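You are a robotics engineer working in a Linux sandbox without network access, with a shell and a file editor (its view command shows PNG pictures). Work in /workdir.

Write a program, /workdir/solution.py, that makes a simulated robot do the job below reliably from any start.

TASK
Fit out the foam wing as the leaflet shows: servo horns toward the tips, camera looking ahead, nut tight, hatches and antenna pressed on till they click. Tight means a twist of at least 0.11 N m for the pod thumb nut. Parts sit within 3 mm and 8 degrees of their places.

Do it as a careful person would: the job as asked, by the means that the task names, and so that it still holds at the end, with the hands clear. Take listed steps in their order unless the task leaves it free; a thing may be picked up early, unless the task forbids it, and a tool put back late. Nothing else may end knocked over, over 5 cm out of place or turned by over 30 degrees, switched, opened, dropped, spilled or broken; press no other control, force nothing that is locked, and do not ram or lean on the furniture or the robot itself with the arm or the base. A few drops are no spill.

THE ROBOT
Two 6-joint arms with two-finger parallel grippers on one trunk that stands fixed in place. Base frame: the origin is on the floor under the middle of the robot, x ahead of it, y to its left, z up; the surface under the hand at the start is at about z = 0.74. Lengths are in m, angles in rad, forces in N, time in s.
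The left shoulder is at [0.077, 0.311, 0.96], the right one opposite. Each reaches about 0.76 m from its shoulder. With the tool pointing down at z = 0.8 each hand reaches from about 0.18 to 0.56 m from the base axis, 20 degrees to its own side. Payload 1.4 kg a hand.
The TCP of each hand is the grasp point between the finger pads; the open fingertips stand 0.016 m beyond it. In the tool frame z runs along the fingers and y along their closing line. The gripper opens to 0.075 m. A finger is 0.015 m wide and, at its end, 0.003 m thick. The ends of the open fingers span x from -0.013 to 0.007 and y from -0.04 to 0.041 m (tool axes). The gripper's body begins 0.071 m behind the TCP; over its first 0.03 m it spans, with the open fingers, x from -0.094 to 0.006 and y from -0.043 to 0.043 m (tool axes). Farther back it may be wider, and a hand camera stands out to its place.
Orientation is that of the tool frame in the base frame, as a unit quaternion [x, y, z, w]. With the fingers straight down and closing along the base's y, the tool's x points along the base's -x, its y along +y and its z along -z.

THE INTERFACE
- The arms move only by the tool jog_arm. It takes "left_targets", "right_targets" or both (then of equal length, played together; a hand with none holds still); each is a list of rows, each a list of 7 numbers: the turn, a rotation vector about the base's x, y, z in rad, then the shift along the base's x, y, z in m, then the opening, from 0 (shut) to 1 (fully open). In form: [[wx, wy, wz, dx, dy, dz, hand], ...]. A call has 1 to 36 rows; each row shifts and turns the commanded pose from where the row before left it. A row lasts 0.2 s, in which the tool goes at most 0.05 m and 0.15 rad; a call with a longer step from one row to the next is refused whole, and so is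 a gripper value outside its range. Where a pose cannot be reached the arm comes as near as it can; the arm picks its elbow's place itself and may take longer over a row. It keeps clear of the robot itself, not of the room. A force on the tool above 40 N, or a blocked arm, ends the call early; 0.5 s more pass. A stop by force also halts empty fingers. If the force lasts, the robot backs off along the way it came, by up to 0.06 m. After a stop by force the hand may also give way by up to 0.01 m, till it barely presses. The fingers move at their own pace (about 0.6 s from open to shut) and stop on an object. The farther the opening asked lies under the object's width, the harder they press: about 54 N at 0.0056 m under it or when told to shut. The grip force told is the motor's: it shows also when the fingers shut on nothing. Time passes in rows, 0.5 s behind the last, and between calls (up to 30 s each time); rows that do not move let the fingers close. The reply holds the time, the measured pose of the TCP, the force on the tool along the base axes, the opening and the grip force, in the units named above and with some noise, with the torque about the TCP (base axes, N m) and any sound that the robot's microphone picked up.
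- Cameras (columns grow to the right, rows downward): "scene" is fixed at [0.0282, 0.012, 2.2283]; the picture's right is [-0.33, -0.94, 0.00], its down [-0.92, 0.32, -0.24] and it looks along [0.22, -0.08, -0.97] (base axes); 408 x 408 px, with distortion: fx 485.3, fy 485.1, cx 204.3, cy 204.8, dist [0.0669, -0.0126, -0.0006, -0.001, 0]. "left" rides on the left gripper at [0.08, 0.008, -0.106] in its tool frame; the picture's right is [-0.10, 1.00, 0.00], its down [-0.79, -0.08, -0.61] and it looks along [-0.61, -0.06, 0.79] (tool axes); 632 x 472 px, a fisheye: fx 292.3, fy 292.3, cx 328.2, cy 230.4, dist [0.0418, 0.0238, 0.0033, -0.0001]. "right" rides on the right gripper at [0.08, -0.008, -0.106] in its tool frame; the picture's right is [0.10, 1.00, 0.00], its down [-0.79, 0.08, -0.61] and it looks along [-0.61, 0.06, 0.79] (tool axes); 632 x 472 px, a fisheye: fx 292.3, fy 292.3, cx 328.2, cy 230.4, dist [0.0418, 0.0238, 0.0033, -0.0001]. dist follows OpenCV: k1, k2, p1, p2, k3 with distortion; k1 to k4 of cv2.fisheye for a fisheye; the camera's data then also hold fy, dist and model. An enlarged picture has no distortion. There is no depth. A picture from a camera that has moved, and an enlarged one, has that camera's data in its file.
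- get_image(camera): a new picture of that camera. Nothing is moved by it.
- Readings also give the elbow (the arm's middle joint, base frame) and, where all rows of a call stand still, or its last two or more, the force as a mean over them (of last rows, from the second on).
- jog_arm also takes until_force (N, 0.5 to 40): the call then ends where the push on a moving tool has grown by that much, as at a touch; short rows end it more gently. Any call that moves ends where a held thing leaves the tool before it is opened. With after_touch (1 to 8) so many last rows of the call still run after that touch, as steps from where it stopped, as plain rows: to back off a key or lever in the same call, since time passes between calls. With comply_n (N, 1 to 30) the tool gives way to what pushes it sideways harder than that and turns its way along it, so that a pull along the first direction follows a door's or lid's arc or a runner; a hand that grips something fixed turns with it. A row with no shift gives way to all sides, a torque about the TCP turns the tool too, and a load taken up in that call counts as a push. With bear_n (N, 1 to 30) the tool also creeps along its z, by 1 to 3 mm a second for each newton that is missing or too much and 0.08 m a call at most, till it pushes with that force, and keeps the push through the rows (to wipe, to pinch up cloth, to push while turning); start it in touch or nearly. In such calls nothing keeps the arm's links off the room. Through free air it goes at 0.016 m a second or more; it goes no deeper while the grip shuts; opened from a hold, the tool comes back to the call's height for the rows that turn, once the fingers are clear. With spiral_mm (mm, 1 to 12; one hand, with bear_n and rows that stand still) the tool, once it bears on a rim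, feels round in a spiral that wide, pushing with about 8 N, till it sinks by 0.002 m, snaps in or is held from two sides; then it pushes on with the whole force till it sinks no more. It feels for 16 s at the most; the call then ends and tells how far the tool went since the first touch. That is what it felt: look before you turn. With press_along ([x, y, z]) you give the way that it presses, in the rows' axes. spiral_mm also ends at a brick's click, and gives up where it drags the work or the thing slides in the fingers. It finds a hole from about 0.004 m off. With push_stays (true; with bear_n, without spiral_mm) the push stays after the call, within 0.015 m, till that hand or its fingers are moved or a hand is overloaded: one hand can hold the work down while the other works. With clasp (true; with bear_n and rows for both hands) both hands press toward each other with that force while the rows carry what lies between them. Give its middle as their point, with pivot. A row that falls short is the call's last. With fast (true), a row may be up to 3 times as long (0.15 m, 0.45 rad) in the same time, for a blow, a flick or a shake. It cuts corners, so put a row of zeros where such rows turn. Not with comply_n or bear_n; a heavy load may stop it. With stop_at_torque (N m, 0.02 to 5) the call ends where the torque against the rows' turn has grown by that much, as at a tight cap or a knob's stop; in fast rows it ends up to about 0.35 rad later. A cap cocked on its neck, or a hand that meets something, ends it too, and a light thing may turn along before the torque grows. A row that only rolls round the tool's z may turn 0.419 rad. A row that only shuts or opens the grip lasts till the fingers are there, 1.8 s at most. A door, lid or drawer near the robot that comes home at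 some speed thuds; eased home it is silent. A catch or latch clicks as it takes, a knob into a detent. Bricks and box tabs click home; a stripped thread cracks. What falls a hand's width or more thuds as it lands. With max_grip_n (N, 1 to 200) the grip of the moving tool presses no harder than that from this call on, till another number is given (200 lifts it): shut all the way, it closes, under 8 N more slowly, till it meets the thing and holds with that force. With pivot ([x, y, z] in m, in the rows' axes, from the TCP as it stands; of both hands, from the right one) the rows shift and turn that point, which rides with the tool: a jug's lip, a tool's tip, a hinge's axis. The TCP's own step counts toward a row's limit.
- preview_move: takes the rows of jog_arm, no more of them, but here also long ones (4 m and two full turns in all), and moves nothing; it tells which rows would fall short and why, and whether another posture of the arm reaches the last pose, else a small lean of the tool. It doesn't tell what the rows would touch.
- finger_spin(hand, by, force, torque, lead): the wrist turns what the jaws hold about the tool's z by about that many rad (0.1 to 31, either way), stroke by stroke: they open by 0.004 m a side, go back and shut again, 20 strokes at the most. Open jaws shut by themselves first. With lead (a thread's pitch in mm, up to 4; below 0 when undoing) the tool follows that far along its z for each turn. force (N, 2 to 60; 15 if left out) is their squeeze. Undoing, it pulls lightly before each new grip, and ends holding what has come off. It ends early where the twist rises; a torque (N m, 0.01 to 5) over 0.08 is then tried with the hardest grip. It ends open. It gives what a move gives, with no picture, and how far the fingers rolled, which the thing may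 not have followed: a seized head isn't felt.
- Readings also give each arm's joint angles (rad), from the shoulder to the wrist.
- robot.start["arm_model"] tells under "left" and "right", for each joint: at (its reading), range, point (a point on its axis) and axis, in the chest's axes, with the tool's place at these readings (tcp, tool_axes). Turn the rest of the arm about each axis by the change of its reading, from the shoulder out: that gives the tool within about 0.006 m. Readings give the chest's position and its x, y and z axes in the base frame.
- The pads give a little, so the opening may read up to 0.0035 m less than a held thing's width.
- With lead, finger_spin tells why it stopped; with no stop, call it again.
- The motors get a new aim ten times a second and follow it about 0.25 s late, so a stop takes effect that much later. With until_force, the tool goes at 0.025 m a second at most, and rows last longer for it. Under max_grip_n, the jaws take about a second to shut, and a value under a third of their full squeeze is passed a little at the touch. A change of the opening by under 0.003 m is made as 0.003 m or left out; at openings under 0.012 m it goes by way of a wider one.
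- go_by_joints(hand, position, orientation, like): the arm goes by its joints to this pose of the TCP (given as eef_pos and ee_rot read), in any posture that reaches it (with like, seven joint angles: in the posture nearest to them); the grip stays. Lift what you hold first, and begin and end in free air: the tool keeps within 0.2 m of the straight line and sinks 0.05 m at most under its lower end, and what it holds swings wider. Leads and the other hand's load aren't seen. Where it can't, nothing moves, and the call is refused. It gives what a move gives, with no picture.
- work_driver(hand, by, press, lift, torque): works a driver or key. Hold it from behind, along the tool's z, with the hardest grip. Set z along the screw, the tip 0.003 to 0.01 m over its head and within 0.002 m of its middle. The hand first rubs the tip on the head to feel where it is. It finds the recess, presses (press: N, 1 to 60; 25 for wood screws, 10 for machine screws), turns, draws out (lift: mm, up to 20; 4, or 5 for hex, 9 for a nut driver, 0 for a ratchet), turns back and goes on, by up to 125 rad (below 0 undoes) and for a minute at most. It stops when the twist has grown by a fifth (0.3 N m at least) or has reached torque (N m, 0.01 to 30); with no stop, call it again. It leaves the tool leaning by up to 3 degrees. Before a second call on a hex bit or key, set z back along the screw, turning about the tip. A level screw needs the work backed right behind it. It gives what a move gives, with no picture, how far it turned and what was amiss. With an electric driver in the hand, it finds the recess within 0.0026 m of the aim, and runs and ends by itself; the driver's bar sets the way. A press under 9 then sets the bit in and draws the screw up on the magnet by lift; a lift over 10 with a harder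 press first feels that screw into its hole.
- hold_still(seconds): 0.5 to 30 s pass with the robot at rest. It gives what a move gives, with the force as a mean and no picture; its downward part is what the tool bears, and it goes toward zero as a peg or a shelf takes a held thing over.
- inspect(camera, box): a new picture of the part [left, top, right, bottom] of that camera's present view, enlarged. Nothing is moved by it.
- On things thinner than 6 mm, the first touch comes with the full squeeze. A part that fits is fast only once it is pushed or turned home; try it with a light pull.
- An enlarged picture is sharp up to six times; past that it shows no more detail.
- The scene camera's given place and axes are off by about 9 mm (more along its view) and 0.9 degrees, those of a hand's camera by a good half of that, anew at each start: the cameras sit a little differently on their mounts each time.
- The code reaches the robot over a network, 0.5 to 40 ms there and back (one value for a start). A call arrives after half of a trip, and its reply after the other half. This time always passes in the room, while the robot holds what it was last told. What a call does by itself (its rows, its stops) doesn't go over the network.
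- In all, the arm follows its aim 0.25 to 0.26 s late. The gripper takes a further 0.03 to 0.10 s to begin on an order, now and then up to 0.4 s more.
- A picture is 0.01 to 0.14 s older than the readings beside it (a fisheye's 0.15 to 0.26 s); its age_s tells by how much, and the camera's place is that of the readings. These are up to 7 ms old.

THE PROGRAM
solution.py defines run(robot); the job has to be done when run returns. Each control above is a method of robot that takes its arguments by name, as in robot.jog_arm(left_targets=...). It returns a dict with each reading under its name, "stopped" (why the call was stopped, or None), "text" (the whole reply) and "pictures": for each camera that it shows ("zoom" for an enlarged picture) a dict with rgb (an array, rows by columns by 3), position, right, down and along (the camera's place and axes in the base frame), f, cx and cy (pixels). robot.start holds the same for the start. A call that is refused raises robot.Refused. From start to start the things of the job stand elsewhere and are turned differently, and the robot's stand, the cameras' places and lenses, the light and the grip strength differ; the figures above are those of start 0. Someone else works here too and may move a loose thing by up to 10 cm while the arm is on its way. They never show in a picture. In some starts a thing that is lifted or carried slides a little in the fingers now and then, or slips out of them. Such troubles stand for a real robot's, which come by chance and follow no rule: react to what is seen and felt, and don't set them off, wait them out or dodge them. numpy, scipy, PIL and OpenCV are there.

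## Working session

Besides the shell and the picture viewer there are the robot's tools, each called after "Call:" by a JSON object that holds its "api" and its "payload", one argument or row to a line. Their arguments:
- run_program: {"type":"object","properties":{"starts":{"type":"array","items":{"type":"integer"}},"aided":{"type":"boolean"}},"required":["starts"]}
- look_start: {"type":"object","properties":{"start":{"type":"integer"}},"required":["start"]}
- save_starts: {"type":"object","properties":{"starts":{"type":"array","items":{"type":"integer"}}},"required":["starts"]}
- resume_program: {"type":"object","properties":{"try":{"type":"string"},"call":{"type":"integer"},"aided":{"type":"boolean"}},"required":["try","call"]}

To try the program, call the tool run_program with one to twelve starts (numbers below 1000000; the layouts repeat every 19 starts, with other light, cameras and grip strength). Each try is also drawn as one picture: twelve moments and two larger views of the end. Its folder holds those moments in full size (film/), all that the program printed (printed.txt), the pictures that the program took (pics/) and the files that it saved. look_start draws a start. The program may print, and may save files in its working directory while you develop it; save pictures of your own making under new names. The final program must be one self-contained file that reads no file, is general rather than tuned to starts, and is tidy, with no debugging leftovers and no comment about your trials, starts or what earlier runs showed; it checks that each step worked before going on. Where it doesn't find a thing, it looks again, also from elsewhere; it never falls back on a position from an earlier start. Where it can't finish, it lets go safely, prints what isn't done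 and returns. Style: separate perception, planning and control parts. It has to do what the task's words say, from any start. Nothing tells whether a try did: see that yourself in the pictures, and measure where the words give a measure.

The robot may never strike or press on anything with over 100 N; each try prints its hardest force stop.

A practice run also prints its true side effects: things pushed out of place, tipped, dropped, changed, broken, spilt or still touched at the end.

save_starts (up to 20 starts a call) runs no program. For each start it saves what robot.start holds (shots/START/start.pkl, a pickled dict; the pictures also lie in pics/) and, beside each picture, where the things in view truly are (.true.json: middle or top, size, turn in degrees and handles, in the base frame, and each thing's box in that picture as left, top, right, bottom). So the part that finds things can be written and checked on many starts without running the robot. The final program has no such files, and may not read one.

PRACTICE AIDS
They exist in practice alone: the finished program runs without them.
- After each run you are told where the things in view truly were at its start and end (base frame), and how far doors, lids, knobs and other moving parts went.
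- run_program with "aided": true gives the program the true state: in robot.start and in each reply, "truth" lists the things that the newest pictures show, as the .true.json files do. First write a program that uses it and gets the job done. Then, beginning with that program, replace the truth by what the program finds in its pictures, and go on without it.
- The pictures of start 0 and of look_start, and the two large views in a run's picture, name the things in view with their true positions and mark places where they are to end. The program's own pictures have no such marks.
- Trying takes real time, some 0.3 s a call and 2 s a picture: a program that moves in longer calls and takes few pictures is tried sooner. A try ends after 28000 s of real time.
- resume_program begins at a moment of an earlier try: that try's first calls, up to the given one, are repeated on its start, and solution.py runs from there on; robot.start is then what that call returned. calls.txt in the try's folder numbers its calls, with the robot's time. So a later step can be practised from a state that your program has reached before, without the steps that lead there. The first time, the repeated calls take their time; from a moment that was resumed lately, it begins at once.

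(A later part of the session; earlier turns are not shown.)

```bash
cd /workdir; cat src/c_catalogue.py
```

```text
# ======================================================================================
# Catalogue: the wing, the trays, the fingers and the parts
# ======================================================================================
# The wing's frame has x toward the tail, y to the robot's left and z up from the table.
# A part's frame lies under its middle, with the axes that it has when it is fitted.

TABLE = 740.0
TRAY_FLOOR, RIM = 4.0, 10.0
DECK = 27.0             # top of the fuselage
STUD_X = 108.0
TIP = 16.0              # the fingertips lie this far beyond the TCP
FULL_OPENING = 75.0


def wing_top(x, y):
    """Height of the wing panel's upper surface."""
    span = np.abs(y)
    leading, trailing = -101.42 + 0.5775 * span, 95.9 + 0.1912 * span
    s = np.clip((x - leading) / (trailing - leading), 1e-4, 1.05)
    section = 0.2969 * s ** 0.5 - 0.126 * s - 0.3516 * s ** 2 + 0.2843 * s ** 3 - 0.1015 * s ** 4
    return 2.8 + 10 * (25.16 - 0.0629 * span) * section


def draped(corners, pieces, closed=False):
    """A line between the corners, laid on the wing panel."""
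    corners = np.array(corners + corners[:1] if closed else corners, float)
    steps = np.arange((len(corners) - 1) * pieces + (not closed)) / pieces
    x, y = (np.interp(steps, np.arange(len(corners)), column) for column in corners.T)
    return np.c_[x, y, wing_top(x, y)]


def leading_edge(y):
    return -102.17 + 0.5882 * y


def hinge_line(y):
    return 57.43 + 0.2664 * y


def trailing_edge(y):
    return 94.94 + 0.1913 * y


def make_wing():
    def panel_pocket(x, y, a, b):
        return Marking(draped([(x - a, y - b), (x + a, y - b), (x + a, y + b), (x - a, y + b)], 3, True), "hollow")

    markings = [Marking(rectangle(x - a, x + a, -b, b, DECK), "hollow") for x, a, b in
                ((-123.2, 9.5, 10.5), (-61.1, 35.4, 17.4), (-7, 7.5, 14.5), (46.9, 13.4, 18.4), (75.1, 8, 18.5))]
    markings += [Marking([(23, -27, DECK), (23, 27, DECK)], "hollow", False),
                 Marking([(17, 27, DECK), (17, -27, DECK)], "hollow", False),
                 panel_pocket(-11, -72, 14.5, 14.5), panel_pocket(-11, 72, 12.5, 12.5)]
    half = [panel_pocket(63, 122, 12, 12.5),
            Marking(draped([(23, 36), (23, 110.5), (17, 110.5), (17, 36)], 4), "hollow", False),
            Marking(draped([(leading_edge(160) + 12, 160), (hinge_line(160) - 2, 160)], 8), "orange", False),
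            Marking(draped([(hinge_line(186) - 2, 186), (leading_edge(186) + 12, 186)], 8), "orange", False),
            Marking(draped([(hinge_line(194), 194), (hinge_line(52), 52), (trailing_edge(52) - 2, 52)], 6),
                    "orange", False),
            Marking([(trailing_edge(y), y, 3.4) for y in (54, 219)], "orange", False),
            Marking(draped([(trailing_edge(220) - 1, 220), (hinge_line(220) + 1, 220)], 2), "orange", False),
            Marking(rectangle(48.6, 110, 199.3, 204.7, 21.8), "hollow", slack=0.3)]
    markings += half + [Marking(mirrored(m.points), m.colour, m.closed, slack=m.slack) for m in half]
    side = [(-137, 11.6, 0), (-102.9, 27.8, 0), (100.1, 27.8, 0), (141, 17, 0)]
    solids = [Solid([np.vstack([side, mirrored(side)]) + z * Z for z in (4, DECK - 4)], "foam", 4, creases=False)]
    for sign in (1, -1):
        solids.append(Solid([[(leading_edge(y) + 8.27 + a, sign * y, 3.8 + b) for a, b in ((0, 0), (6, 1), (6, -0.5))]
                             for y in (36, 218)], "foam", 7.07, creases=False))
    solids += [box(44.2, 114.2, y - 6.1, y + 6.1, 0, 21.8, "black", 1.2, creases=False) for y in (202, -202)]
    solids += [lathe([(2, DECK), (2, DECK + 3.4), (1, DECK + 4.9)], "black", x, y, 10, creases=False)
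               for x in (-98.5, 4.5, 32.5, 85.5) for y in (-21.4, 21.4)]

    def unreliable(place, way, solid):
        return (((solid == 0) & (np.abs(place[:, 0]) < 98))
                | ((solid == 1) | (solid == 2)) & ((np.abs(place[:, 2] - 3.8) > 1e-6) | (np.abs(way[:, 1]) < 0.5))
                | ((solid == 3) | (solid == 4)) & (place[:, 2] < 19)
                | (solid > 4) & (place[:, 2] < DECK + 0.01))

    return Shape(solids, markings, 2.5).without(unreliable)


def make_wing_body():
    """The wing as a plain obstacle, without its pockets."""
    solids = list(WING.solids[:1] + WING.solids[3:]) + [
        lathe([(2.3, DECK), (2.3, 37)], "foam", STUD_X, sides=6), lathe([(2, DECK), (2, 33.3)], "foam", 125, sides=6)]
    for sign in (1, -1):
        rings = []
        for y in (0, 220):
            x = leading_edge(y) + np.array([0.005, 0.04, 0.12, 0.21, 0.3, 0.42, 0.6, 0.8, 1]) * (197 - 0.397 * y)
            rings.append([(x[0], sign * y, 0), *np.c_[x, np.full(9, sign * y), wing_top(x, y)], (x[-1], sign * y, 0)])
        solids.append(Solid(rings, "foam"))
    return Shape(solids, spacing=50)


# Per section of a finger: z, its back edge's x, and the y of its inner and outer faces from the pad.
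FINGER_SECTIONS = [(16, -3.6, 0, 1.5), (14.5, -6.3, 0, 2.7), (5, -14.9, 0, 4.4), (-5, -22.8, 0, 6.1),
                   (-14, -31.5, 0.75, 8), (-30, -48.4, 2.3, 15), (-45, -69.9, 4.9, 21.1), (-57, -87.9, 5.7, 25.3),
                   (-66, -90, 5.7, 25.3)]


@functools.lru_cache(maxsize=64)
def fingers(opening):
    """Both fingers in the tool's frame, with the rail that they run on."""
    solids = []
    for sign in (1, -1):
        rings = [rectangle(back, 4 if z == TIP else 5.6, sign * (opening / 2 + inner), sign * (opening / 2 + outer), z)
                 for z, back, inner, outer in FINGER_SECTIONS]
        solids += [Solid(pair, "black", creases=False) for pair in zip(rings, rings[1:])]
    solids.append(box(-94, 7, -60, 60, -101, -64, "black", outline=False))
    return Shape(solids, spacing=2.0).without(
        lambda place, way, _: (np.abs(way[:, 2]) < 1e-3) & (place[:, 2] < TIP) | (place[:, 2] < -45))


def decal(x0, x1, y0, y1, z, colour):
    return box(x0, x1, y0, y1, z - 0.5, z + 0.05, colour, outline=False)


def make_servo():
    horn = Solid([rectangle(-3.4, 3.4, -7.3, -4.8, 13), rectangle(-1.9, 1.9, -7.3, -4.8, 25)], "white", outline=False)
    return Shape([block(23, 24, 0, 12.1, "blue", 1.1), decal(-7, 7, 0, 9.1, 12.1, "yellow"),
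                  lathe([(4, 12), (4, 13.3)], "white", 0, -6, 10, outline=False), horn],
                 [Marking(rectangle(-7.1, 7.1, 0, 9.15, 12.1), "yellow")])


def make_transmitter():
    ribs = [box(-12, 12, y - 0.75, y + 0.75, 10, 12.5, "purple", outline=False) for y in (-11.5, -8.3, 8.3, 11.5)]
    return Shape([block(28, 28, 0, 10, "purple", 1), lathe([(5.3, 10), (5.3, 14)], "gold", sides=6, outline=False),
                  lathe([(3, 14), (3, 20.6), (2.15, 22)], "gold", sides=14)] + ribs)


def make_camera():
    lens = shift(-4.7, 0, 16.3) @ turn(Y, -75.6 * DEG)
    return Shape([block(18, 20, 0, 8.2, "teal", 0.8), box(-4.7, 9, -9.45, 9.45, 8.2, 24.9, "black", 1),
                  box(-3.8, 8.7, 9.5, 11.5, 9.4, 22, "teal", 0.8), box(-3.8, 8.7, -11.5, -9.5, 9.4, 22, "teal", 0.8),
                  lathe([(6.7, -1), (6.7, 6.8)], "black", sides=16, creases=False).moved(lens),
                  lathe([(8, 6.8), (8, 11.6)], "black", sides=16, creases=False).moved(lens)])


def make_pod():
    """The origin lies in the hole for the stud."""
    shaft = shift(0, 0, 18.8) @ turn(Y, 90 * DEG)
    return Shape([Solid([octagon(-10.9, 35.8, 15, 2.6, z) for z in (0, 3.5)], "crimson"),
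                  box(28.3, 33, -10.9, 10.9, 2.5, 29.8, "crimson", 1),
                  lathe([(9.4, 34), (9.4, 45.4)], "gold").moved(shaft),
                  box(47.5, 52, -50, 50, 15, 22.6, "black", outline=False)],
                 [Marking(circle(x, 0, 3.5, 2.45, 10)[::-1], "crimson") for x in (0, 17)])


def make_fin():
    """The origin lies under the middle of the root."""
    outline = [(-29.8, 0), (29.8, 0), (29.8, 21), (44.2, 78), (16.8, 78), (-29.8, 20.8)]
    stripe = [(2.1, 2, 60), (8.7, 2, 68.1), (41.7, 2, 68.1), (39.6, 2, 60)]
    return Shape([Solid([[(x, y, z) for x, z in outline] for y in (-2, 2)], "orange"),
                  Solid([[(x, y, z) for x, _, z in stripe] for y in (-2.05, 2.05)], "black", outline=False)],
                 [Marking(stripe, "black", facing=Y), Marking(mirrored(stripe), "black", facing=-Y)], 2.0)


def make_hatch(length, height, colour):
    rings = [octagon(inset - length / 2, length / 2 - inset, 27 - inset, 2.3, z)
             for inset, z in ((0, 0), (0, height - 4.9), (5, height))]
    return Shape([Solid(rings, colour)], spacing=2.0)


def make_antenna():
    return Shape([lathe([(6, 0), (6, 9.8)], "gold", sides=16), lathe([(5.7, 9.8), (5.7, 18), (4.3, 19.8)], "black", sides=16),
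                  lathe([(2.5, 19.8), (2.5, 26.6)], "black", sides=12, creases=False),
                  lathe([(3, 26.6), (8.8, 30.7), (8.8, 42.5), (7, 45)], "white", sides=16)])


def make_tray():
    """The floor and the four walls, with the edges of the rim and of the label."""
    def rim(inset):
        corner = [(150 - inset, 84.2), (147.4 - 0.7 * inset, 90.4 - 0.7 * inset), (141.2, 93 - inset)]
        side = [(x, y, RIM) for x, y in corner] + [(-x, y, RIM) for x, y in corner[::-1]]
        return np.vstack([side, mirrored(side)])

    walls = [box(-150, 150, y, y + 3, 0, RIM, "tray", outline=False) for y in (-93, 90)]
    walls += [box(x, x + 3, -93, 93, 0, RIM, "tray", outline=False) for x in (-150, 147)]
    return Shape(walls + [block(300, 186, 0, TRAY_FLOOR, "tray", outline=False)],
                 [Marking(rim(0), "tray", slack=0.2), Marking(rim(2.9), "hollow", slack=0.2),
                  Marking(rectangle(-141.8, -132.5, -48.2, 48.2, TRAY_FLOOR), "white")], 4.0)


def make_tray_body(holders):
    return Shape(TRAY.solids + [box(x - a, x + a, y - b, y + b, 0, top, "tray") for x, y, a, b, top in holders], spacing=50)


def make_leaflet():
    """The origin lies in the middle of the card's foot, with x toward its back."""
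    return Shape([Solid([[(0, y, 0), (150, y, 0), (150, y, 275), (125, y, 275)] for y in (-225, 225)], "white")], spacing=50)


@dataclass
class Grip:
    """Two opposite faces to hold a part by, given by the box between them."""
    axis: int               # the fingers close along this axis of the part
    low: tuple
    high: tuple


class Kind:
    """A kind of part.  It is the same after a turn of 360 / `turns` degrees about z, and also upside
    down if it is reversible.  `lettering` gives the half sizes of the print on its top.  A thin part
    shows only its edge to the camera of the hand that holds it."""

    def __init__(self, shape, colour, turns, grips, lettering=None, reversible=False, thin=False, tray="left"):
        self.shape, self.colour, self.turns, self.grips = shape, colour, turns, grips
        self.lettering, self.thin, self.tray = lettering, thin, tray
        self.symmetries = [turn(Z, 2 * np.pi * step / turns) for step in range(turns)]
        if reversible:
            self.symmetries += [shift(0, 0, shape.high[2]) @ turn(Y, np.pi) @ other for other in self.symmetries]
        square = abs(2 * shape.high[0] - shape.high[2]) < 2
        self.lookalikes = [shift(*shape.middle) @ turn(Y, angle * DEG) @ shift(*-shape.middle)
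                           for angle in range(0, 360 if lettering else 1, 90 if square else 180)]
        coloured = np.vstack([solid.corners for solid in shape.solids if solid.colour == colour])
        self.spot, self.spot_size = (coloured.min(0) + coloured.max(0)) / 2, np.sort(np.ptp(coloured, axis=0) + 2)
        hull = ConvexHull(shape.corners).equations
        volumes = [np.prod(np.ptp(solid.corners, axis=0) + 2 * solid.radius) for solid in shape.solids]
        self.centre = np.average([solid.corners.mean(0) for solid in shape.solids], 0, volumes)
        heights = -(hull @ np.r_[self.centre, 1])
        self.rests = [-Z]       # the directions of the part that can point down
        for down in (X, -X, Y, -Y, Z):
            for _ in range(8):
                face = (heights / np.maximum(hull[:, :3] @ down, 1e-9)).argmin()
                down = hull[face, :3]
            if heights[face] < 3 * heights.min() and all(
                    symmetry[:3, :3] @ down @ rest < 0.9 for rest in self.rests for symmetry in self.symmetries):
                self.rests.append(down)

    def resting(self, down, angle, x, y, floor):
        """The pose with `down` pointing down, turned by an angle, and with its coloured spot above (x, y)."""
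        axis = np.cross(down, -Z)
        frame = turn(Z, angle) @ turn(unit(axis) if axis @ axis > 1e-9 else Y, math.acos(np.clip(-down[2], -1, 1)))
        spot = apply(frame, self.spot)
        return shift(x - spot[0], y - spot[1], floor - apply(frame, self.shape.corners)[:, 2].min()) @ frame


def box_grips(length, width, height, inset):
    """The pairs of faces of a block, with edges rounded by `inset`, that fit between the fingers."""
    low, high = np.array([-length / 2, -width / 2, 0]), np.array([length / 2, width / 2, height])
    return [Grip(axis, low + inset * (1 - way), high - inset * (1 - way)) for axis, way in enumerate(np.eye(3))
            if (high - low)[axis] < FULL_OPENING - 9]


def plain_kind(length, width, height, colour, radius, lettering):
    return Kind(Shape([block(length, width, 0, height, colour, radius)]), colour, 2,
                box_grips(length, width, height, radius), lettering)


WING = make_wing()
WING_BODY = make_wing_body()
TRAY = make_tray()
TRAY_LABEL = Shape([box(-143, -131, -50, 50, 0, TRAY_FLOOR, "white")], spacing=50)
LEAFLET = make_leaflet()
SHELF = Shape([box(-200, 160, -425, 425, 843, 895, "black")], spacing=1000)      # the robot's own, in the base frame
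KINDS = {
    "spar": Kind(Shape([block(5, 220, 0, 12, "black", 0.8)], spacing=2.5), "black", 2,
                 [Grip(0, (-2.5, -10, 0.8), (2.5, 10, 11.2)), Grip(2, (-1.7, -10, 0), (1.7, 10, 12))], reversible=True, thin=True, tray="right"),
    "servo": Kind(make_servo(), "blue", 1, box_grips(23, 24, 12.1, 1)),
    "battery": plain_kind(70, 34, 24, "yellow", 2.5, (22, 3.5)),
    "autopilot": plain_kind(26, 36, 16, "green", 0.9, (4.5, 11)),
    "receiver": plain_kind(14, 28, 15, "white", 0.8, (3, 5)),
    "motor driver": plain_kind(15, 36, 15, "red", 3.1, (2, 11)),
    "transmitter": Kind(make_transmitter(), "purple", 4, box_grips(28, 28, 10, 1)),
    "satellite": Kind(Shape([block(24, 24, 0, 13, "black", 1), block(18.1, 18.1, 12, 17, "tan", 0.4)]), "black", 4,
                      box_grips(24, 24, 13, 1)),
    "pod": Kind(make_pod(), "crimson", 1, [Grip(1, (29, -10.9, 4), (32.5, 10.9, 29))]),
    "nut": Kind(Shape([lathe([(9.3, 0), (9.3, 10)], "teal"), lathe([(2.2, 9), (2.2, 10.05)], "black", sides=8, outline=False)],
                      [Marking(circle(0, 0, 10, 2.25, 10), "hollow")], 1.2), "teal", 24,
                [Grip(1, (-1, -9.3, 0), (1, 9.3, 10))], reversible=True, tray="right"),
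    "tail hatch": Kind(make_hatch(64, 16, "black"), "black", 2, [Grip(1, (-29, -27, 0), (29, 27, 11))], tray="right"),
    "nose hatch": Kind(make_hatch(114, 19, "orange"), "orange", 2, [Grip(1, (-54, -27, 0), (54, 27, 14))], tray="right"),
    "antenna": Kind(make_antenna(), "gold", 24, [Grip(1, (-1, -8.8, 31), (1, 8.8, 42.5))], tray="right"),
    "camera": Kind(make_camera(), "teal", 1, [Grip(1, (-3, -11.5, 10), (8, 11.5, 21.2))]),
    "fin": Kind(make_fin(), "orange", 1, [Grip(1, (18, -2, 46), (36, 2, 77)), Grip(1, (-20, -2, 14), (29, 2, 32)),
                                         Grip(0, (-29.8, -2, 0), (29.8, 2, 21))], thin=True),
}


@dataclass
class Tray:
    name: str
    body: Shape
    holders: list       # the kinds of part that it has holders for, each with its pose in the tray


TRAYS = {
    "left": Tray("gear tray", make_tray_body([(19.7, -61.9, 23, 5, 16), (101.7, -61.9, 23, 5, 16), (81.9, 20.1, 2, 2, 12)]),
                 [("fin", shift(19.7, -61.9, TRAY_FLOOR)), ("fin", shift(101.7, -61.9, TRAY_FLOOR)),
                  ("pod", shift(81.9, 20.1, TRAY_FLOOR))]),
    "right": Tray("hatch tray", make_tray_body([(-82, 67.9, 10, 5.5, 12), (98, 67.9, 10, 5.5, 12), (35, -59, 2.5, 2.5, 12)]),
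                  [("spar", shift(8, 67.9, TRAY_FLOOR) @ turn(Z, np.pi / 2))]),
}


@dataclass(eq=False)
class Seat:
    """A part's place in the wing.  Coming down, the part first touches at the height `rim` over its
    place; it may be let go anywhere below the height `caught`.  It is put in with one corner first:
    the one toward `corner`, which is lowered by leaning it by the angles `dip` along x and y."""
    name: str
    kind: str
    frame: np.ndarray
    rim: float
    caught: float
    fit: str = "pocket"
    corner: tuple = (0, 0)
    dip: tuple = (0, 0)


CORNER_DEPTH = 2.6      # how deep a part's lowest corner goes into a pocket before the rest of it


def deck_pocket(name, kind, x, floor, corner):
    dip = CORNER_DEPTH / (2 * KINDS[kind].shape.solids[0].high[:2] - 2)
    return Seat(name, kind, shift(x, 0, floor), DECK - floor, min(DECK - floor - 0.5, 9), "pocket", corner, dip)


def panel_pocket(name, kind, x, y, floor, angle=0.0):
    half = KINDS[kind].shape.high[:2]
    rims = np.array([[wing_top(*(x, y) + side * half * way) for side in (1, -1)] for way in np.eye(2)]) - floor
    rise = rims[:, 0] - rims[:, 1]
    dip = np.maximum(CORNER_DEPTH - np.abs(rise), 0) / (2 * half - 2)
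    return Seat(name, kind, shift(x, y, floor) @ turn(Z, angle), rims.mean(), rims.min() - 0.5, "pocket", np.sign(rise), dip)


SEATS = [
    Seat("spar", "spar", shift(20, 0, 10), DECK - 10, 13.5, "slot", (1, 1), (0, 3 * DEG)),
    panel_pocket("left servo", "servo", 63, 122, 6, np.pi),
    panel_pocket("right servo", "servo", 63, -122, 6),
    deck_pocket("battery", "battery", -61.1, 12, (-1, 1)),
    deck_pocket("autopilot", "autopilot", 46.9, 19, (-1, -1)),
    deck_pocket("radio receiver", "receiver", -7, 19, (1, 1)),
    deck_pocket("motor driver", "motor driver", 75.1, 19, (1, -1)),
    panel_pocket("video transmitter", "transmitter", -11, -72, 13),
    panel_pocket("satellite receiver", "satellite", -11, 72, 13),
    Seat("motor pod", "pod", shift(STUD_X, 0, DECK), 10, 3, "stud"),
    Seat("thumb nut", "nut", shift(STUD_X, 0, DECK + 3.5), 6.5, 7, "thread"),
    Seat("tail hatch", "tail hatch", shift(59, 0, DECK), 9, 3.5, "click"),
    Seat("nose hatch", "nose hatch", shift(-47, 0, DECK), 11, 3.5, "click"),
    Seat("antenna", "antenna", shift(-11, -72, 27), 8, 5, "click"),
    deck_pocket("camera", "camera", -123.2, 19, (1, 1)),
    Seat("right fin", "fin", shift(79.2, -202, 6), 15.8, 11, "slot", (1, 1), (3 * DEG, 0)),
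    Seat("left fin", "fin", shift(79.2, 202, 6), 15.8, 11, "slot", (1, -1), (3 * DEG, 0)),
]
```

```bash
cd /workdir; cat lib/devrun.py; grep -n "^def \|^class \|    def " src/h_arm.py src/d_fit.py src/e_search.py src/b_shapes.py | cut -c1-170; cat brief.sh; cat solution.py
```

```text
"""development wrapper: logging, annotated pictures, checkpoints"""
import core, os, traceback, glob, resource
from cal import *
from core import Rig, Arm, Job
T0=time.time(); ST=dict(calls=0,t=0,n=0,rig=None,verbose=True)
def log(*a):
    with open('log.txt','a') as f: print(f"[{ST['calls']} {ST['t']:.0f}s]",*a,file=f)
def guarded(fn):
    def run(robot):
        try: fn(robot)
        except Exception: log(traceback.format_exc()); print('CRASH',traceback.format_exc()[-300:])
    return run
def f6(s): return '('+' '.join(f'{x:.1f}' for x in s[:3])+' | '+' '.join(f'{x/DEG:.1f}' for x in s[3:])+')'
def f3(s): return '('+' '.join(f'{x:.1f}' for x in s)+')'
def wrap_method(cls,name):
    def deco(fn):
        orig=getattr(cls,name); setattr(cls,name,lambda self,*a,**k:fn(orig,self,*a,**k))
    return deco
@wrap_method(Rig,'call')
def _(orig,rig,control,**k):
    ST['calls']+=1; r=orig(rig,control,**k)
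    if 't' in r: ST['t']=r['t']
    if 'truth' in r: ST['truth']=r['truth']
    if control not in('get_image','inspect'):
        h=k.get('hand') or ('left' if 'left_targets' in k else 'right'); a=rig.arms[h]; rows=np.array(k.get(h+'_targets',[[0]*7]))
        extra=[l for l in r['text'].split('\n') if not l.startswith(('left_','right_','t:','chest','truth')) and 'joints allow' not in l]
        log(h[0].upper(),control[:6] if control!='jog_arm' else f'{len(rows)}r',f3(rows[:,3:6].sum(0)*1000),'->',f3(a.tool[:3,3]),'F',f3(a.force),f'w{a.width:.1f}',rel(h),{x:y for x,y in k.items() if 'targets' not in x} or '',' '.join(extra)[:400])
    return r
def snapshot(view,scene,tag='',extra=[]):
    items=[(WING,scene.wing)]*('wing' in scene.calibration.known)+[(TRAY,f) for _,f in scene.trays()]+scene.lying()+extra
    items=[(s,inv(view.camera)@f) for s,f in items]; p=scene.load(view.hand); ims=[]
    for pic in view.pictures:
        im=draw(pic,items,1,view.blockers)
        own=[(b[0],b[1]) for b in view.blockers]
        im=draw(pic,own[:1],1,view.blockers[1:],im=im); im=draw(pic,own[1:],1,view.blockers[:1],im=im)
        ims.append(np.pad(im,((0,632-im.shape[0]),(0,632-im.shape[1]),(0,0))) if im.shape[0]<632 else im[:632,:632])
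    os.makedirs('an',exist_ok=True); cv2.imwrite(f"an/{ST['calls']:04d}{tag}.jpg",np.hstack(ims)[...,::-1],[cv2.IMWRITE_JPEG_QUALITY,88])
@wrap_method(Scene,'observe')
def _(orig,scene,hand,shots,opening,others):
    p=scene.load(hand); before=p and p.frame; C=scene.calibration; read=camera_pose(shots[-1])@inv(scene.nominal_mounts[hand]); rel0=inv(scene.wing)@C.tool(hand,read)
    os.makedirs('obs',exist_ok=True); pickle.dump((scene,hand,[{k:v for k,v in s.items() if k!='rgb'}|{'rgb':cv2.imencode('.jpg',s['rgb'][...,::-1],[1,97])[1]} for s in shots],opening,others),open(f"obs/{ST['calls']:04d}.pkl",'wb'))
    v=orig(scene,hand,shots,opening,others); rel1=inv(scene.wing)@C.tool(hand,read); ST['view']=v
    log('look',hand[0].upper(),'wing' if scene.wing_seen else 'NO WING',f6(np.r_[rel1[:3,3]-rel0[:3,3],rotvec(rel1@inv(rel0))]),*(['load %.2f'%p.score,f6(as_step(p.frame@inv(before))),rel(hand),true_rel(p.name,ST['seat'].frame[:3,3]) if rel(hand) else ''] if p else []))
    snapshot(v,scene); return v
@wrap_method(Scene,'locate')
def _(orig,scene,view,part,*a,**k):
    b=scene.where(part); t=time.time(); ok=orig(scene,view,part,*a,**k); log('locate %.1fs'%(time.time()-t),part.name,ok,'%.2f'%part.score,f6(as_step(inv(b)@scene.where(part))),'up %.2f'%scene.where(part)[2,2],'oriented',part.oriented)
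    snapshot(view,scene); return ok
_lc=core.lettering_contrast
def lc(view,kind,frame):
    c=_lc(view,kind,frame)
    if c is not None: log('lettering',kind.colour,'up %.1f'%frame[2,2],'%.3f'%c)
    return c
core.lettering_contrast=lc
@wrap_method(Scene,'check_seat')
def _(orig,scene,view,part):
    r=orig(scene,view,part); log('SEAT',part.seat.name,r and 'h %.1f lean %.1f'%(r[0],r[1]/DEG),'%.2f'%part.score,f3(part.frame[:3,3]-part.seat.frame[:3,3]),true_rel(part.name,part.seat.frame[:3,3])); snapshot(view,scene); return r
@wrap_method(Scene,'watch_load')
def _(orig,scene,view,part,tool):
    b=part.frame; r=orig(scene,view,part,tool); log('watch',r,f6(as_step(inv(PADS)@part.frame@inv(b)@PADS))); snapshot(view,scene,extra=[(part.kind.shape,tool@part.frame)]); return r
@wrap_method(Scene,'search')
def _(orig,scene,view,parts,*a,**k):
    t=time.time(); orig(scene,view,parts,*a,**k); log('search %.0fs'%(time.time()-t),' '.join(f"{p.name[:5]}:{p.score:.2f}"+('*' if p.bearer and p.frame[2,2]<0.95 else '') for p in parts)); snapshot(view,scene)
def tl(h): return '%s tilt %.0f head %.0f open %.0f short %.1f'%(h.hand,np.arccos(-h.tool[2,2])/DEG,heading(h.tool@inv(DOWNWARD))/DEG,h.opening,h.short)
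@wrap_method(Planner,'plan')
def _(orig,pl,part,seat,*a,**k):
    t=time.time(); c=orig(pl,part,seat,*a,**k)
    log('plan %.1fs'%(time.time()-t),seat.name,c.seat.name if c.seat else 'table','%.1f'%c.cost,*([tl(c.take),'>',tl(c.leave),'tip',f3(apply(c.take.grasp,(0,0,TIP))),'w',c.take.width] if c.take else [])); return c
Job.note=lambda job,text:log('NOTE',text)
def rel(h):
    job=ST.get('job'); p=job and job.scene.load(h)
    if not p or not ST.get('seat'): return ''
    m=min((job.misfit(job.arms[h],p,s) for s in SEATS if s.kind==p.name),key=lambda m:np.linalg.norm(m[:3]))
    return 'rel '+f6(m) if np.linalg.norm(m[:2])<30 else ''
def checkpoint(job,tag):
    rig=job.rig; robot,rig.robot=rig.robot,None; reply=rig.reply; rig.reply={k:v for k,v in reply.items() if k!='pictures'}
    os.makedirs('cp',exist_ok=True); pickle.dump(job,open(f"cp/{ST['calls']:04d}_{tag.replace(' ','_')}.pkl",'wb')); rig.robot=robot
    log('=====',tag,'real %.0fs cpu %.0fs mem %d'%(time.time()-T0,time.process_time(),resource.getrusage(0).ru_maxrss/1024))
@wrap_method(Job,'fit')
def _(orig,job,seat,*a,**k):
    checkpoint(job,seat.name); ST['seat']=seat; ST['job']=job; return orig(job,seat,*a,**k)
def resume(robot,path):
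    job=pickle.load(open(path,'rb')); job.rig.robot=robot; ST['calls']=int(os.path.basename(path)[:4])
    if 'left_eef_pos' in robot.start: job.rig.reply=robot.start
    for p in job.scene.parts:
        if p.seat: p.seat=seat(p.seat.name)
    job.done=[seat(s.name) for s in job.done]; ST['job']=job
    return job
def seat(name): return next(s for s in SEATS if s.name==name)
def true_rel(kind,near=None):
    T=ST.get('truth')
    if not T: return ''
    w=next((t for t in T if t['name']=='foam wing'),None) or ST.get('wing_truth')
    if not w: return 'no wing'
    ST['wing_truth']=w; W=shift(w['centre'][0]*1000,w['centre'][1]*1000,740)@turn(Z,(w['yaw']+90)*DEG)
    c=[t for t in T if NAMES.get(t['name'])==kind]
    if not c: return 'not in truth'
    t=min(c,key=lambda t:np.linalg.norm(apply(inv(W),np.array(t['centre'])*1000)-(near if near is not None else 0)))
    return 'TRUE %s yaw %.0f tilt %.0f z %s'%(f3(apply(inv(W),np.array(t['centre'])*1000)+(2,0,0)),wrap(t['yaw']-w['yaw'],360),t['tilt'],[round(z*1000-740) for z in t['foot_top_z']])
src/h_arm.py:8:class Kinematics:
src/h_arm.py:12:    def __init__(self, model, chest):
src/h_arm.py:28:    def angles(self, tool):
src/h_arm.py:43:    def margin(self, angles):
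src/h_arm.py:47:    def joints(self, angles):
src/h_arm.py:60:    def tool(self, angles):
src/h_arm.py:69:    def screws(self, tool):
src/h_arm.py:74:    def links(self, tool):
src/h_arm.py:80:def level_axes(yaw):
src/h_arm.py:85:def leaning(out, angle):
src/h_arm.py:94:def hand_spheres(opening):
src/h_arm.py:106:def carried(tools, points):
src/h_arm.py:111:def arm_obstacles(kinematics, tool, opening):
src/h_arm.py:122:class Obstacles:
src/h_arm.py:125:    def __init__(self, things):
src/h_arm.py:128:    def plus(self, things):
src/h_arm.py:131:    def room(self, centres, radii, enough):
src/h_arm.py:151:    def room_for_arm(self, kinematics, tools, opening, enough, load=None):
src/d_fit.py:12:def colour_features(rgb):
src/d_fit.py:20:def colour_lean(features, colour):
src/d_fit.py:39:def ramp(values, zero, one):
src/d_fit.py:43:def colour_match(features, colour):
src/d_fit.py:62:class Picture:
src/d_fit.py:65:    def __init__(self, data, balance=(1, 1, 1)):
src/d_fit.py:73:    def project(self, points):
src/d_fit.py:81:    def rays(self, pixels):
src/d_fit.py:91:    def holds(self, points, border=3):
src/d_fit.py:96:    def pixel_size(self, points):
src/d_fit.py:101:    def sample(self, points, blur=0.7):
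src/d_fit.py:111:class Edges:
src/d_fit.py:122:def find_edges(pictures, shape, frame, reach, blockers=(), choices=3):
src/d_fit.py:172:class Fit:
src/d_fit.py:180:def fit_shape(pictures, shape, guess, covariance, reaches, blockers=(), prior=None):
src/e_search.py:7:class View:
src/e_search.py:15:    def behind(self, things):
src/e_search.py:20:    def colours(self, points, blur=0.7):
src/e_search.py:31:    def free(self):
src/e_search.py:41:    def unblocked(self, local):
src/e_search.py:44:    def fit(self, shape, frame, covariance, reaches, blockers=(), prior=None):
src/e_search.py:54:def sight_map(points):
src/e_search.py:63:def table_grid(height, cell):
src/e_search.py:69:def top_view(view, height, cell=CELL):
src/e_search.py:74:def best_placement(evidence, patterns, headings):
src/e_search.py:87:def pattern_grid(radius):
src/e_search.py:92:def balanced(inside, outside):
src/e_search.py:96:def search_wing(view):
src/e_search.py:109:def search_tray(view, wing, side):
src/e_search.py:120:def search_leaflet(view, wing):
src/e_search.py:131:def table_outline(top):
src/e_search.py:140:def colour_spots(top, cell, kind, favour, count):
src/e_search.py:154:class Patch:
src/e_search.py:157:    def __init__(self, view, kind, point, slack):
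src/e_search.py:172:    def scores(self, frame):
src/e_search.py:189:    def best_shift(self, frame):
src/e_search.py:198:def colour_score(view, kind, frame):
src/e_search.py:202:def poses_near(view, kind, point, floor, down, slack):
src/e_search.py:215:def resting_doubt(kind, frame, slide, spin, lift, lean):
src/e_search.py:221:def levelled(kind, frame):
src/e_search.py:228:def settle_on_edges(view, kind, frame, blockers=()):
src/e_search.py:243:def identify(view, kind, point, floor, slack, thorough=False):
src/e_search.py:256:def lettering_contrast(view, kind, frame):
src/b_shapes.py:1:class Solid:
src/b_shapes.py:4:    def __init__(self, rings, colour, radius=0.0, creases=True, outline=True):
src/b_shapes.py:25:    def moved(self, frame):
src/b_shapes.py:29:def rectangle(x0, x1, y0, y1, z):
src/b_shapes.py:33:def box(x0, x1, y0, y1, z0, z1, colour, radius=0.0, **options):
src/b_shapes.py:38:def block(length, width, z0, z1, colour, radius=0.0, **options):
src/b_shapes.py:42:def octagon(x0, x1, half_width, corner, z):
src/b_shapes.py:48:def circle(x, y, z, radius, sides=20):
src/b_shapes.py:53:def lathe(profile, colour, x=0.0, y=0.0, sides=20, **options):
src/b_shapes.py:58:def mirrored(points):
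src/b_shapes.py:63:class Marking:
src/b_shapes.py:72:class Shape:
src/b_shapes.py:75:    def __init__(self, solids, markings=(), spacing=1.5):
src/b_shapes.py:105:    def skin(self):
src/b_shapes.py:111:    def without(self, unwanted):
src/b_shapes.py:118:    def contour(self, eye, edge=None, share=None):
src/b_shapes.py:137:    def entries(self, eye, rays, margin=0.0):
src/b_shapes.py:145:    def hides(self, eye, points, margin=0.0, short=0.4):
src/b_shapes.py:150:    def paint(self, eye, rays):
src/b_shapes.py:155:    def clearance(self, points):
#!/bin/bash
# brief.sh RUN [pattern]
for d in runs/$1_start*; do echo "## $d"; grep -E "${2:-NOTE|SEAT|=====|Error|plan }" $d/log.txt | cut -c1-${3:-170} | uniq -f2; done
import sys, os
sys.path[:0]=['/workdir/lib','/workdir']
os.environ['OMP_NUM_THREADS']=os.environ['OPENBLAS_NUM_THREADS']='1'
from devrun import *
PLAN={0:[3,4,2],1:[5,7,0],4:[8,4,5],9:[6,0,8],7:[2,6,7]}
SETS=[dict(touch=0.5,past=3,sink=3),dict(touch=-0.7,past=2,sink=1.5),dict(touch=1.5,past=4,sink=3),dict(touch=-0.7,past=3.5,sink=3)]
rng=np.random.default_rng(1)
def insert(self,part,seat):
    arm,scene=self.arms[part.bearer],self.scene
    hold=self.hold_for(part,seat)
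    arm.travel(shift(0,0,seat.rim+25-hold.short)@hold.tool)
    view=self.look_at_load(arm,part)
    if not scene.wing_seen: scene.find_anew(view,'wing')
    for attempt in range(9):
        hold=self.hold_for(part,seat); corner=np.array(seat.corner)*(1,(-1)**(attempt//4)); w0=scene.wing
        z=self.corner_first(arm,part,seat,corner,max(hold.short-3,0),**SETS[attempt%4])
        self.look_at_load(arm,part)
        log('TRIAL',seat.name,'set',attempt%4,'z %.1f -> %.1f want %.1f caught %.1f'%(z,self.misfit(arm,part,seat)[2],max(hold.short-3,0),seat.caught),'wing moved',f6(as_step(inv(w0)@scene.wing))[:10],true_rel(part.name,seat.frame[:3,3]))
        if attempt<8: arm.rise(22)
    self.hand_over(arm,part,seat,hold)
Job.insert=insert
@guarded
def run(robot):
    job=Job(Rig(robot)); job.survey()
    for i in PLAN[int(os.getcwd().split('start')[1])]: job.fit(SEATS[i])
    checkpoint(job,'end')
```

View /workdir/start0/pics/000_scene.png

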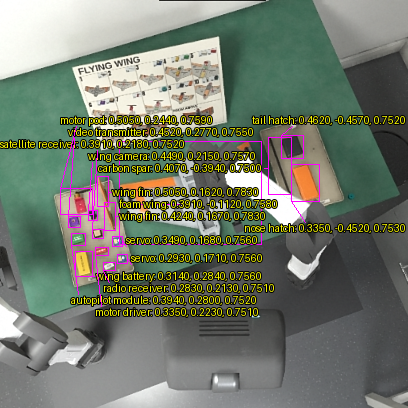

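```bash
cd /workdir; sed -n 108,204p src/d_fit.py; sed -n 196,266p src/e_search.py; sed -n 92,159p src/h_arm.py
```

```text
@dataclass
class Edges:
    """Edge points of a shape, each with the image edges that it may be."""
    index: np.ndarray       # which of the shape's edge points
    points: np.ndarray      # in the shape's frame
    planes: np.ndarray      # per candidate, the normal of the plane through the camera and the image edge
    merit: np.ndarray       # per candidate, from 0 to 1
    sigma: np.ndarray
    weight: np.ndarray
    crease: np.ndarray


def find_edges(pictures, shape, frame, reach, blockers=(), choices=3):
    """Searches across the shape's visible edges, each in the sharpest picture that shows it.
    `frame` is the shape's pose in the camera's frame; blockers are (shape, pose, margin)."""
    eye = inv(frame)[:3, 3]
    local, along, normal, shows, crease = shape.contour(eye)
    points = apply(frame, local)
    sizes = np.array([np.where(picture.holds(points), picture.pixel_size(points), np.inf) for picture in pictures])
    index = np.flatnonzero(shows & np.isfinite(sizes.min(0)))
    probe = local[index] + 0.15 * normal[index] * (shape.owner[shape.edge[index]] >= 0)[:, None]
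    hidden = shape.hides(eye, probe)
    hidden &= np.arange(len(shape.solids)) != shape.owner[shape.edge[index]][:, None]
    index = index[~hidden.any(1)]
    for other, other_frame, margin in blockers:
        back = inv(other_frame)
        index = index[~other.hides(back[:3, 3], apply(back, points[index]), margin, 0.5 + 2 * margin).any(1)]
    found = []
    for number, picture in enumerate(pictures):
        mine = index[sizes.argmin(0)[index] == number]
        if not len(mine):
            continue
        pixel = sizes[number, mine]
        stride = np.maximum(pixel * 0.8, reach / 12)
        half = int(np.clip(np.ceil(reach / stride.min()), 3, 12)) + 3
        tangent, across = along[mine] @ frame[:3, :3].T, normal[mine] @ frame[:3, :3].T
        line = points[mine, None] + (np.arange(-half, half + 1) * stride[:, None])[..., None] * across[:, None]
        width = (0.33 * shape.length[mine])[:, None, None] * tangent[:, None]
        blur = max(0.7, 0.6 * float(np.median(stride / pixel)))
        profile = sum(picture.sample(line + side * width, blur) for side in (-1, 0, 1)) / 3
        slope = np.linalg.norm(profile[:, 2:] - profile[:, :-2], axis=-1)[:, 1:-1]
        features, lean = colour_features(profile), np.zeros(profile.shape[:2])
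        colours = shape.colour[shape.edge[mine]]
        for colour in set(colours):
            lean[colours == colour] = colour_lean([f[colours == colour] for f in features], colour)
        fall = lean[:, 1:-5] - lean[:, 5:-1]
        before, strength, after = slope[:, :-2], slope[:, 1:-1], slope[:, 2:]
        merit = strength / (strength + 25) * ((strength >= before) & (strength > after) & (strength > 5))
        merit *= np.where(crease[mine, None], 0.6, np.clip(fall, 0.02, 1))
        best = np.argsort(-merit, 1)[:, :choices]
        peak = 0.5 * (before - after) / np.minimum(before - 2 * strength + after, -1e-6)
        offset = (best + np.clip(np.take_along_axis(peak, best, 1), -0.5, 0.5) - (half - 3)) * stride[:, None]
        planes = unit(np.cross(tangent[:, None], points[mine, None] + offset[..., None] * across[:, None]))
        planes *= np.sign(dot(planes, across[:, None]))[..., None]
        edge = shape.edge[mine]
        slack = shape.slack[edge] + crease[mine] * (0.1 + 0.4 * shape.radius[edge])
        found.append((mine, local[mine], planes, np.take_along_axis(merit, best, 1),
                      np.hypot(slack, 0.5 * stride), np.minimum(shape.length[mine] / 3, 1), crease[mine]))
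    return Edges(*(np.concatenate(column) for column in zip(*found))) if found else None


@dataclass
class Fit:
    frame: np.ndarray
    information: np.ndarray     # inverse covariance of a small step in the shape's own axes, from the edges alone
    support: float = 0.0        # share of the visible outline that lies on a fitting image edge
    seen: float = 0.0           # length of the visible outline
    edges: Edges = None


def fit_shape(pictures, shape, guess, covariance, reaches, blockers=(), prior=None):
    """Moves the shape from `guess` onto the image edges.  `covariance` tells how far it may lie from
    the prior pose (the guess, if none is given), in the shape's own axes."""
    frame, prior, stiffness = guess, guess if prior is None else prior, np.linalg.inv(covariance)
    fit = Fit(guess, np.zeros((6, 6)))
    for reach in reaches:
        edges = find_edges(pictures, shape, frame, reach, blockers)
        if edges is None:
            return Fit(frame, np.zeros((6, 6)))
        for scale in reach * np.array([0.6, 0.45, 0.3, 0.2, 0.15, 0.1]):
            planes = edges.planes @ frame[:3, :3]
            miss = dot(edges.planes, apply(frame, edges.points)[:, None])
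            width = np.hypot(scale, 1.5 * edges.sigma)[:, None]
            likely = edges.merit * np.exp(-0.5 * (miss / width) ** 2)
            likely /= likely.sum(1, keepdims=True) + 0.12
            weight = (likely * (edges.weight / (edges.sigma ** 2 + 0.1 * scale ** 2))[:, None]).ravel()
            rows = np.concatenate([planes, np.cross(edges.points[:, None], planes)], -1).reshape(-1, 6)
            information = 0.3 * (rows.T * weight) @ rows
            pull = 0.3 * (rows.T * weight) @ miss.ravel() + stiffness @ as_step(inv(prior) @ frame)
            frame = frame @ from_step(-np.linalg.solve(information + stiffness, pull))
        length = shape.length[edges.index] * ~edges.crease
        fit = Fit(frame, information, likely.sum(1) @ length / max(length.sum(), 1e-6), length.sum(), edges)
    return fit




def colour_score(view, kind, frame):
    return Patch(view, kind, apply(frame, kind.spot), 0).scores(frame).max()


def poses_near(view, kind, point, floor, down, slack):
    """Poses of a part near a line of sight with `down` pointing down, best first, each with its colour score."""
    eye, height = view.camera[:3, 3], apply(kind.resting(down, 0, 0, 0, floor), kind.spot)[2]
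    spot = eye + (point - eye) * (height - eye[2]) / (point[2] - eye[2])
    patch = Patch(view, kind, spot, slack)
    period = 2 * np.pi / (kind.turns if abs(down[2]) > 0.99 else 1)
    angles = np.linspace(0, period, math.ceil(period * patch.half / 4.5), endpoint=False)
    tried = [patch.best_shift(kind.resting(down, angle, *spot[:2], floor)) for angle in angles]
    peaks = [this for number, this in enumerate(tried)
             if this[0] >= max(tried[number - 1][0], tried[(number + 1) % len(tried)][0])]
    return sorted(peaks, key=lambda entry: -entry[0])


def resting_doubt(kind, frame, slide, spin, lift, lean):
    """The covariance of a lying part's pose: in mm and degrees along the table, then off it."""
    carry = adjoint(inv(frame) @ shift(*apply(frame, kind.centre)))
    return carry @ spread((slide, slide, lift), (lean, lean, spin)) @ carry.T


def levelled(kind, frame):
    """A lying part's pose without the leans that are too slight to be told from none."""
    up, half = frame[2, :3].copy(), (kind.shape.high - kind.shape.low) / 2
    up[np.abs(up) < np.maximum(0.05, np.minimum(1 / np.maximum(half, half[np.abs(up).argmax()]), 0.2))] = 0
    return frame @ shift(*kind.shape.middle) @ turn(np.cross(unit(up), frame[2, :3])) @ shift(*-kind.shape.middle)


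def settle_on_edges(view, kind, frame, blockers=()):
    """Fits a part near a resting pose, letting it lean only where the edges ask for that.
    Gives how likely it is that the part is there, from 0 to 1, and its pose."""
    reach = np.clip(np.linalg.norm(view.camera[:3, 3] - frame[:3, 3]) / 300, 0.6, 1.2) * np.array([4, 2, 1.2])
    fit = view.fit(kind.shape, frame, resting_doubt(kind, frame, 4, 8, 1.5, 1), reach, blockers)
    if 0.25 < fit.support < 0.72:
        leaning = view.fit(kind.shape, fit.frame, resting_doubt(kind, fit.frame, 4, 8, 4, 10), np.r_[reach[0], reach], blockers)
        fit = leaning if leaning.support > fit.support + 0.07 else fit
    return max(colour_score(view, kind, fit.frame), 0) ** 0.5 * fit.support, levelled(kind, fit.frame)


CERTAIN, SURE, LIKELY = 0.66, 0.56, 0.42      # scores of a part that has been seen
PRINT = 0.12                                    # the least contrast of lettering


def identify(view, kind, point, floor, slack, thorough=False):
    """The likeliest pose of a part near a line of sight, as settle_on_edges gives it."""
    best = (0.0, None)
    for down in kind.rests:
        for colour, frame in poses_near(view, kind, point, floor, down, slack)[:2]:
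            if colour > 0.25:
                score, frame = settle_on_edges(view, kind, frame)
                best = max(best, (score * (1 if down[2] < -0.99 else 0.88), frame), key=lambda entry: entry[0])
        if best[0] > (0.85 if thorough else SURE):
            break
    return best


def lettering_contrast(view, kind, frame):
    """How strongly print shows where a part in this pose has its lettering, or None if that is out of sight."""
    a, b = kind.lettering
    x, y = np.meshgrid(np.arange(-a, a, 0.4), np.arange(-b, b, 0.4))
    points = apply(frame, np.stack([x, y, np.full_like(x, kind.shape.high[2])], -1))
    colours, shown = view.colours(points)
    if unit(view.camera[:3, 3] - points.mean((0, 1))) @ frame[:3, 2] < 0.3 or shown.mean() < 0.7:
        return None
    brightness = np.log(colours + 10)
    detail = np.abs(brightness - cv2.GaussianBlur(brightness, (0, 0), 4)).max(-1)
    return float(np.percentile(detail[shown], 75))

@functools.lru_cache(maxsize=64)
def hand_spheres(opening):
    """Rows of (x, y, z, radius) in the tool's frame that cover the fingers, the gripper and its camera."""
    sections, rows = np.array(FINGER_SECTIONS)[::-1].T, []
    for z in (16, 14.5, 12, 9, 5, 0, -5, -12, -20, -30, -42, -55):
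        back, inner, outer = (np.interp(z, sections[0], column) for column in sections[1:])
        for x in np.linspace(back, 4 if z == TIP else 5.6, math.ceil((5.6 - back) / (3.5 if z >= 5 else 9)) + 1):
            rows += [(x, sign * (opening / 2 + y), z, 0) for y in (inner, outer) for sign in (1, -1)]
    rows += [(x, y, -82, 22) for x in (-78, -44, -10) for y in (-44, -15, 15, 44)]
    rows += [(-44, 0, z, 42) for z in (-125, -160)] + [(88, 0, -116, 30), (45, 0, -128, 22), (10, 0, -135, 22)]
    return np.array(rows)


def carried(tools, points):
    """Points of the tool's frame in the base frame, for a stack of poses."""
    return points @ np.swapaxes(tools[..., :3, :3], -1, -2) + tools[..., None, :3, 3]


def arm_obstacles(kinematics, tool, opening):
    """An arm as a list of (shape, pose)."""
    links = kinematics.links(tool)
    centres = [*links, *np.linspace(kinematics.base, links[0], 4, endpoint=False)]
    return [(fingers(round(opening)), tool), (HAND_BACK, tool)] + [(LINK, shift(*centre)) for centre in centres]


HAND_BACK = Shape([box(-82, -6, -38, 38, -200, -101, "black"), box(-6, 112, -24, 24, -150, -92, "black")], spacing=1000)
LINK = Shape([lathe([(44, -72), (75, -31), (75, 31), (44, 72)], "black", sides=8)], spacing=1000)


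class Obstacles:
    """The table and some shapes on or over it."""

    def __init__(self, things):
        self.things = list(things)

    def plus(self, things):
        return Obstacles(self.things + list(things))

    def room(self, centres, radii, enough):
        """For each set of spheres in a stack, the least gap to anything, up to `enough`."""
        points, radii = centres.reshape(-1, 3), np.broadcast_to(radii, centres.shape[:-1]).ravel()
        room = np.minimum(points[:, 2] - radii - TABLE, enough)
        low, high = points - (radii + enough)[:, None], points + (radii + enough)[:, None]
        lowest, highest = low.min(0), high.max(0)
        for shape, frame in self.things:
            corners = apply(frame, shape.corners)
            if np.any(corners.min(0) > highest) or np.any(corners.max(0) < lowest):
                continue
            near = np.flatnonzero(low[:, 2] < corners[:, 2].max())
            near = near[np.all((low[near] < corners.max(0)) & (high[near] > corners.min(0)), 1)]
            local = apply(inv(frame), points[near])
            for solid in shape.solids:
                outside = np.maximum(solid.low - local, local - solid.high).max(1)
                close = np.flatnonzero(outside - radii[near] < room[near])
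                distance = np.maximum((local[close] @ solid.normals.T - solid.offsets).max(1), outside[close])
                room[near[close]] = np.minimum(room[near[close]], distance - radii[near[close]])
        return room.reshape(centres.shape[:-1]).min(-1)

    def room_for_arm(self, kinematics, tools, opening, enough, load=None):
        """The same for an arm in a stack of poses; `load` is the (shape, pose in the tool) of what it holds."""
        spheres = hand_spheres(round(opening, 1))
        if load:
            spheres = np.vstack([spheres, np.pad(apply(load[1], load[0].skin), ((0, 0), (0, 1)))])
        centres = np.concatenate([carried(tools, spheres[:, :3]), kinematics.links(tools)], -2)
        return self.room(centres, np.r_[spheres[:, 3], [LINK_RADIUS] * 6], enough)
```

```bash
cd /workdir; grep -h -o -i -E ".{0,60}(sound|heard|click|thud).{0,100}" runs/01[5-9]_start*/log.txt runs/01[5-9]_start*/printed.txt 2>/dev/null | cut -c1-220 | sort | uniq -c | sort -rn | head -8; grep -h -E "bear_n" runs/01*/log.txt runs/01*/printed.txt | head -3 | cut -c1-500; grep -h "finger_spin\|rolled" runs/*/printed.txt | head -3 | cut -c1-600; grep -h -o "stopped.\{0,200\}" runs/019_start7/log.txt | head -5
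```

```text
      1 96.8 -146.7) -> (281.4 -4.0 817.7) F (-0.3 -0.9 0.3) w33.3  heard: thud
[31 89s] L 1r (0.0 0.0 0.0) -> (456.2 13.5 768.1) F (-1.1 1.7 6.0) w21.8 rel (-1.9 -0.1 -1.5 | -0.3 1.2 0.7) {'bear_n': 5, 'spiral_mm': 3, 'press_along': [0, 0, -1]} the left tool went since the first touch: [0.0006, 0.0002, -0.0012]
[41 99s] L 8r (0.0 0.0 0.0) -> (454.5 2.6 770.6) F (-1.0 0.4 4.4) w0.0 {'bear_n': 10, 'press_along': [0, 0, -1]} 
[73 169s] L 1r (0.0 0.0 0.0) -> (386.7 -106.9 782.0) F (0.7 -1.7 6.2) w12.8 rel (1.8 -0.7 4.2 | -7.4 -2.7 -0.7) {'bear_n': 5, 'spiral_mm': 3, 'press_along': [0, 0, -1]} the left tool went since the first touch: [0.0, 0.0, -0.0013] stops so far: 1, the hardest at 40 N
----- spin 1.64 [] ['stopped', 'text', 't', 'left_eef_pos', 'left_ee_rot', 'left_contact_force', 'left_mean force', 'left_wrist_torque', 'left_gripper_width', 'left_grip_force', 'left_joint angles', 'left_elbow', 'right_eef_pos', 'right_ee_rot', 'right_contact_force', 'right_mean force', 'right_wrist_torque', 'right_gripper_width', 'right_grip_force', 'right_joint angles', 'right_elbow', 'chest position', 'chest axes', 'fingers rolled', 'strokes', 'truth', 'pictures']
fingers rolled: 0.0
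stopped in row 1 (right hand): the held thing left the tool; the commanded pose is now the measured one
```

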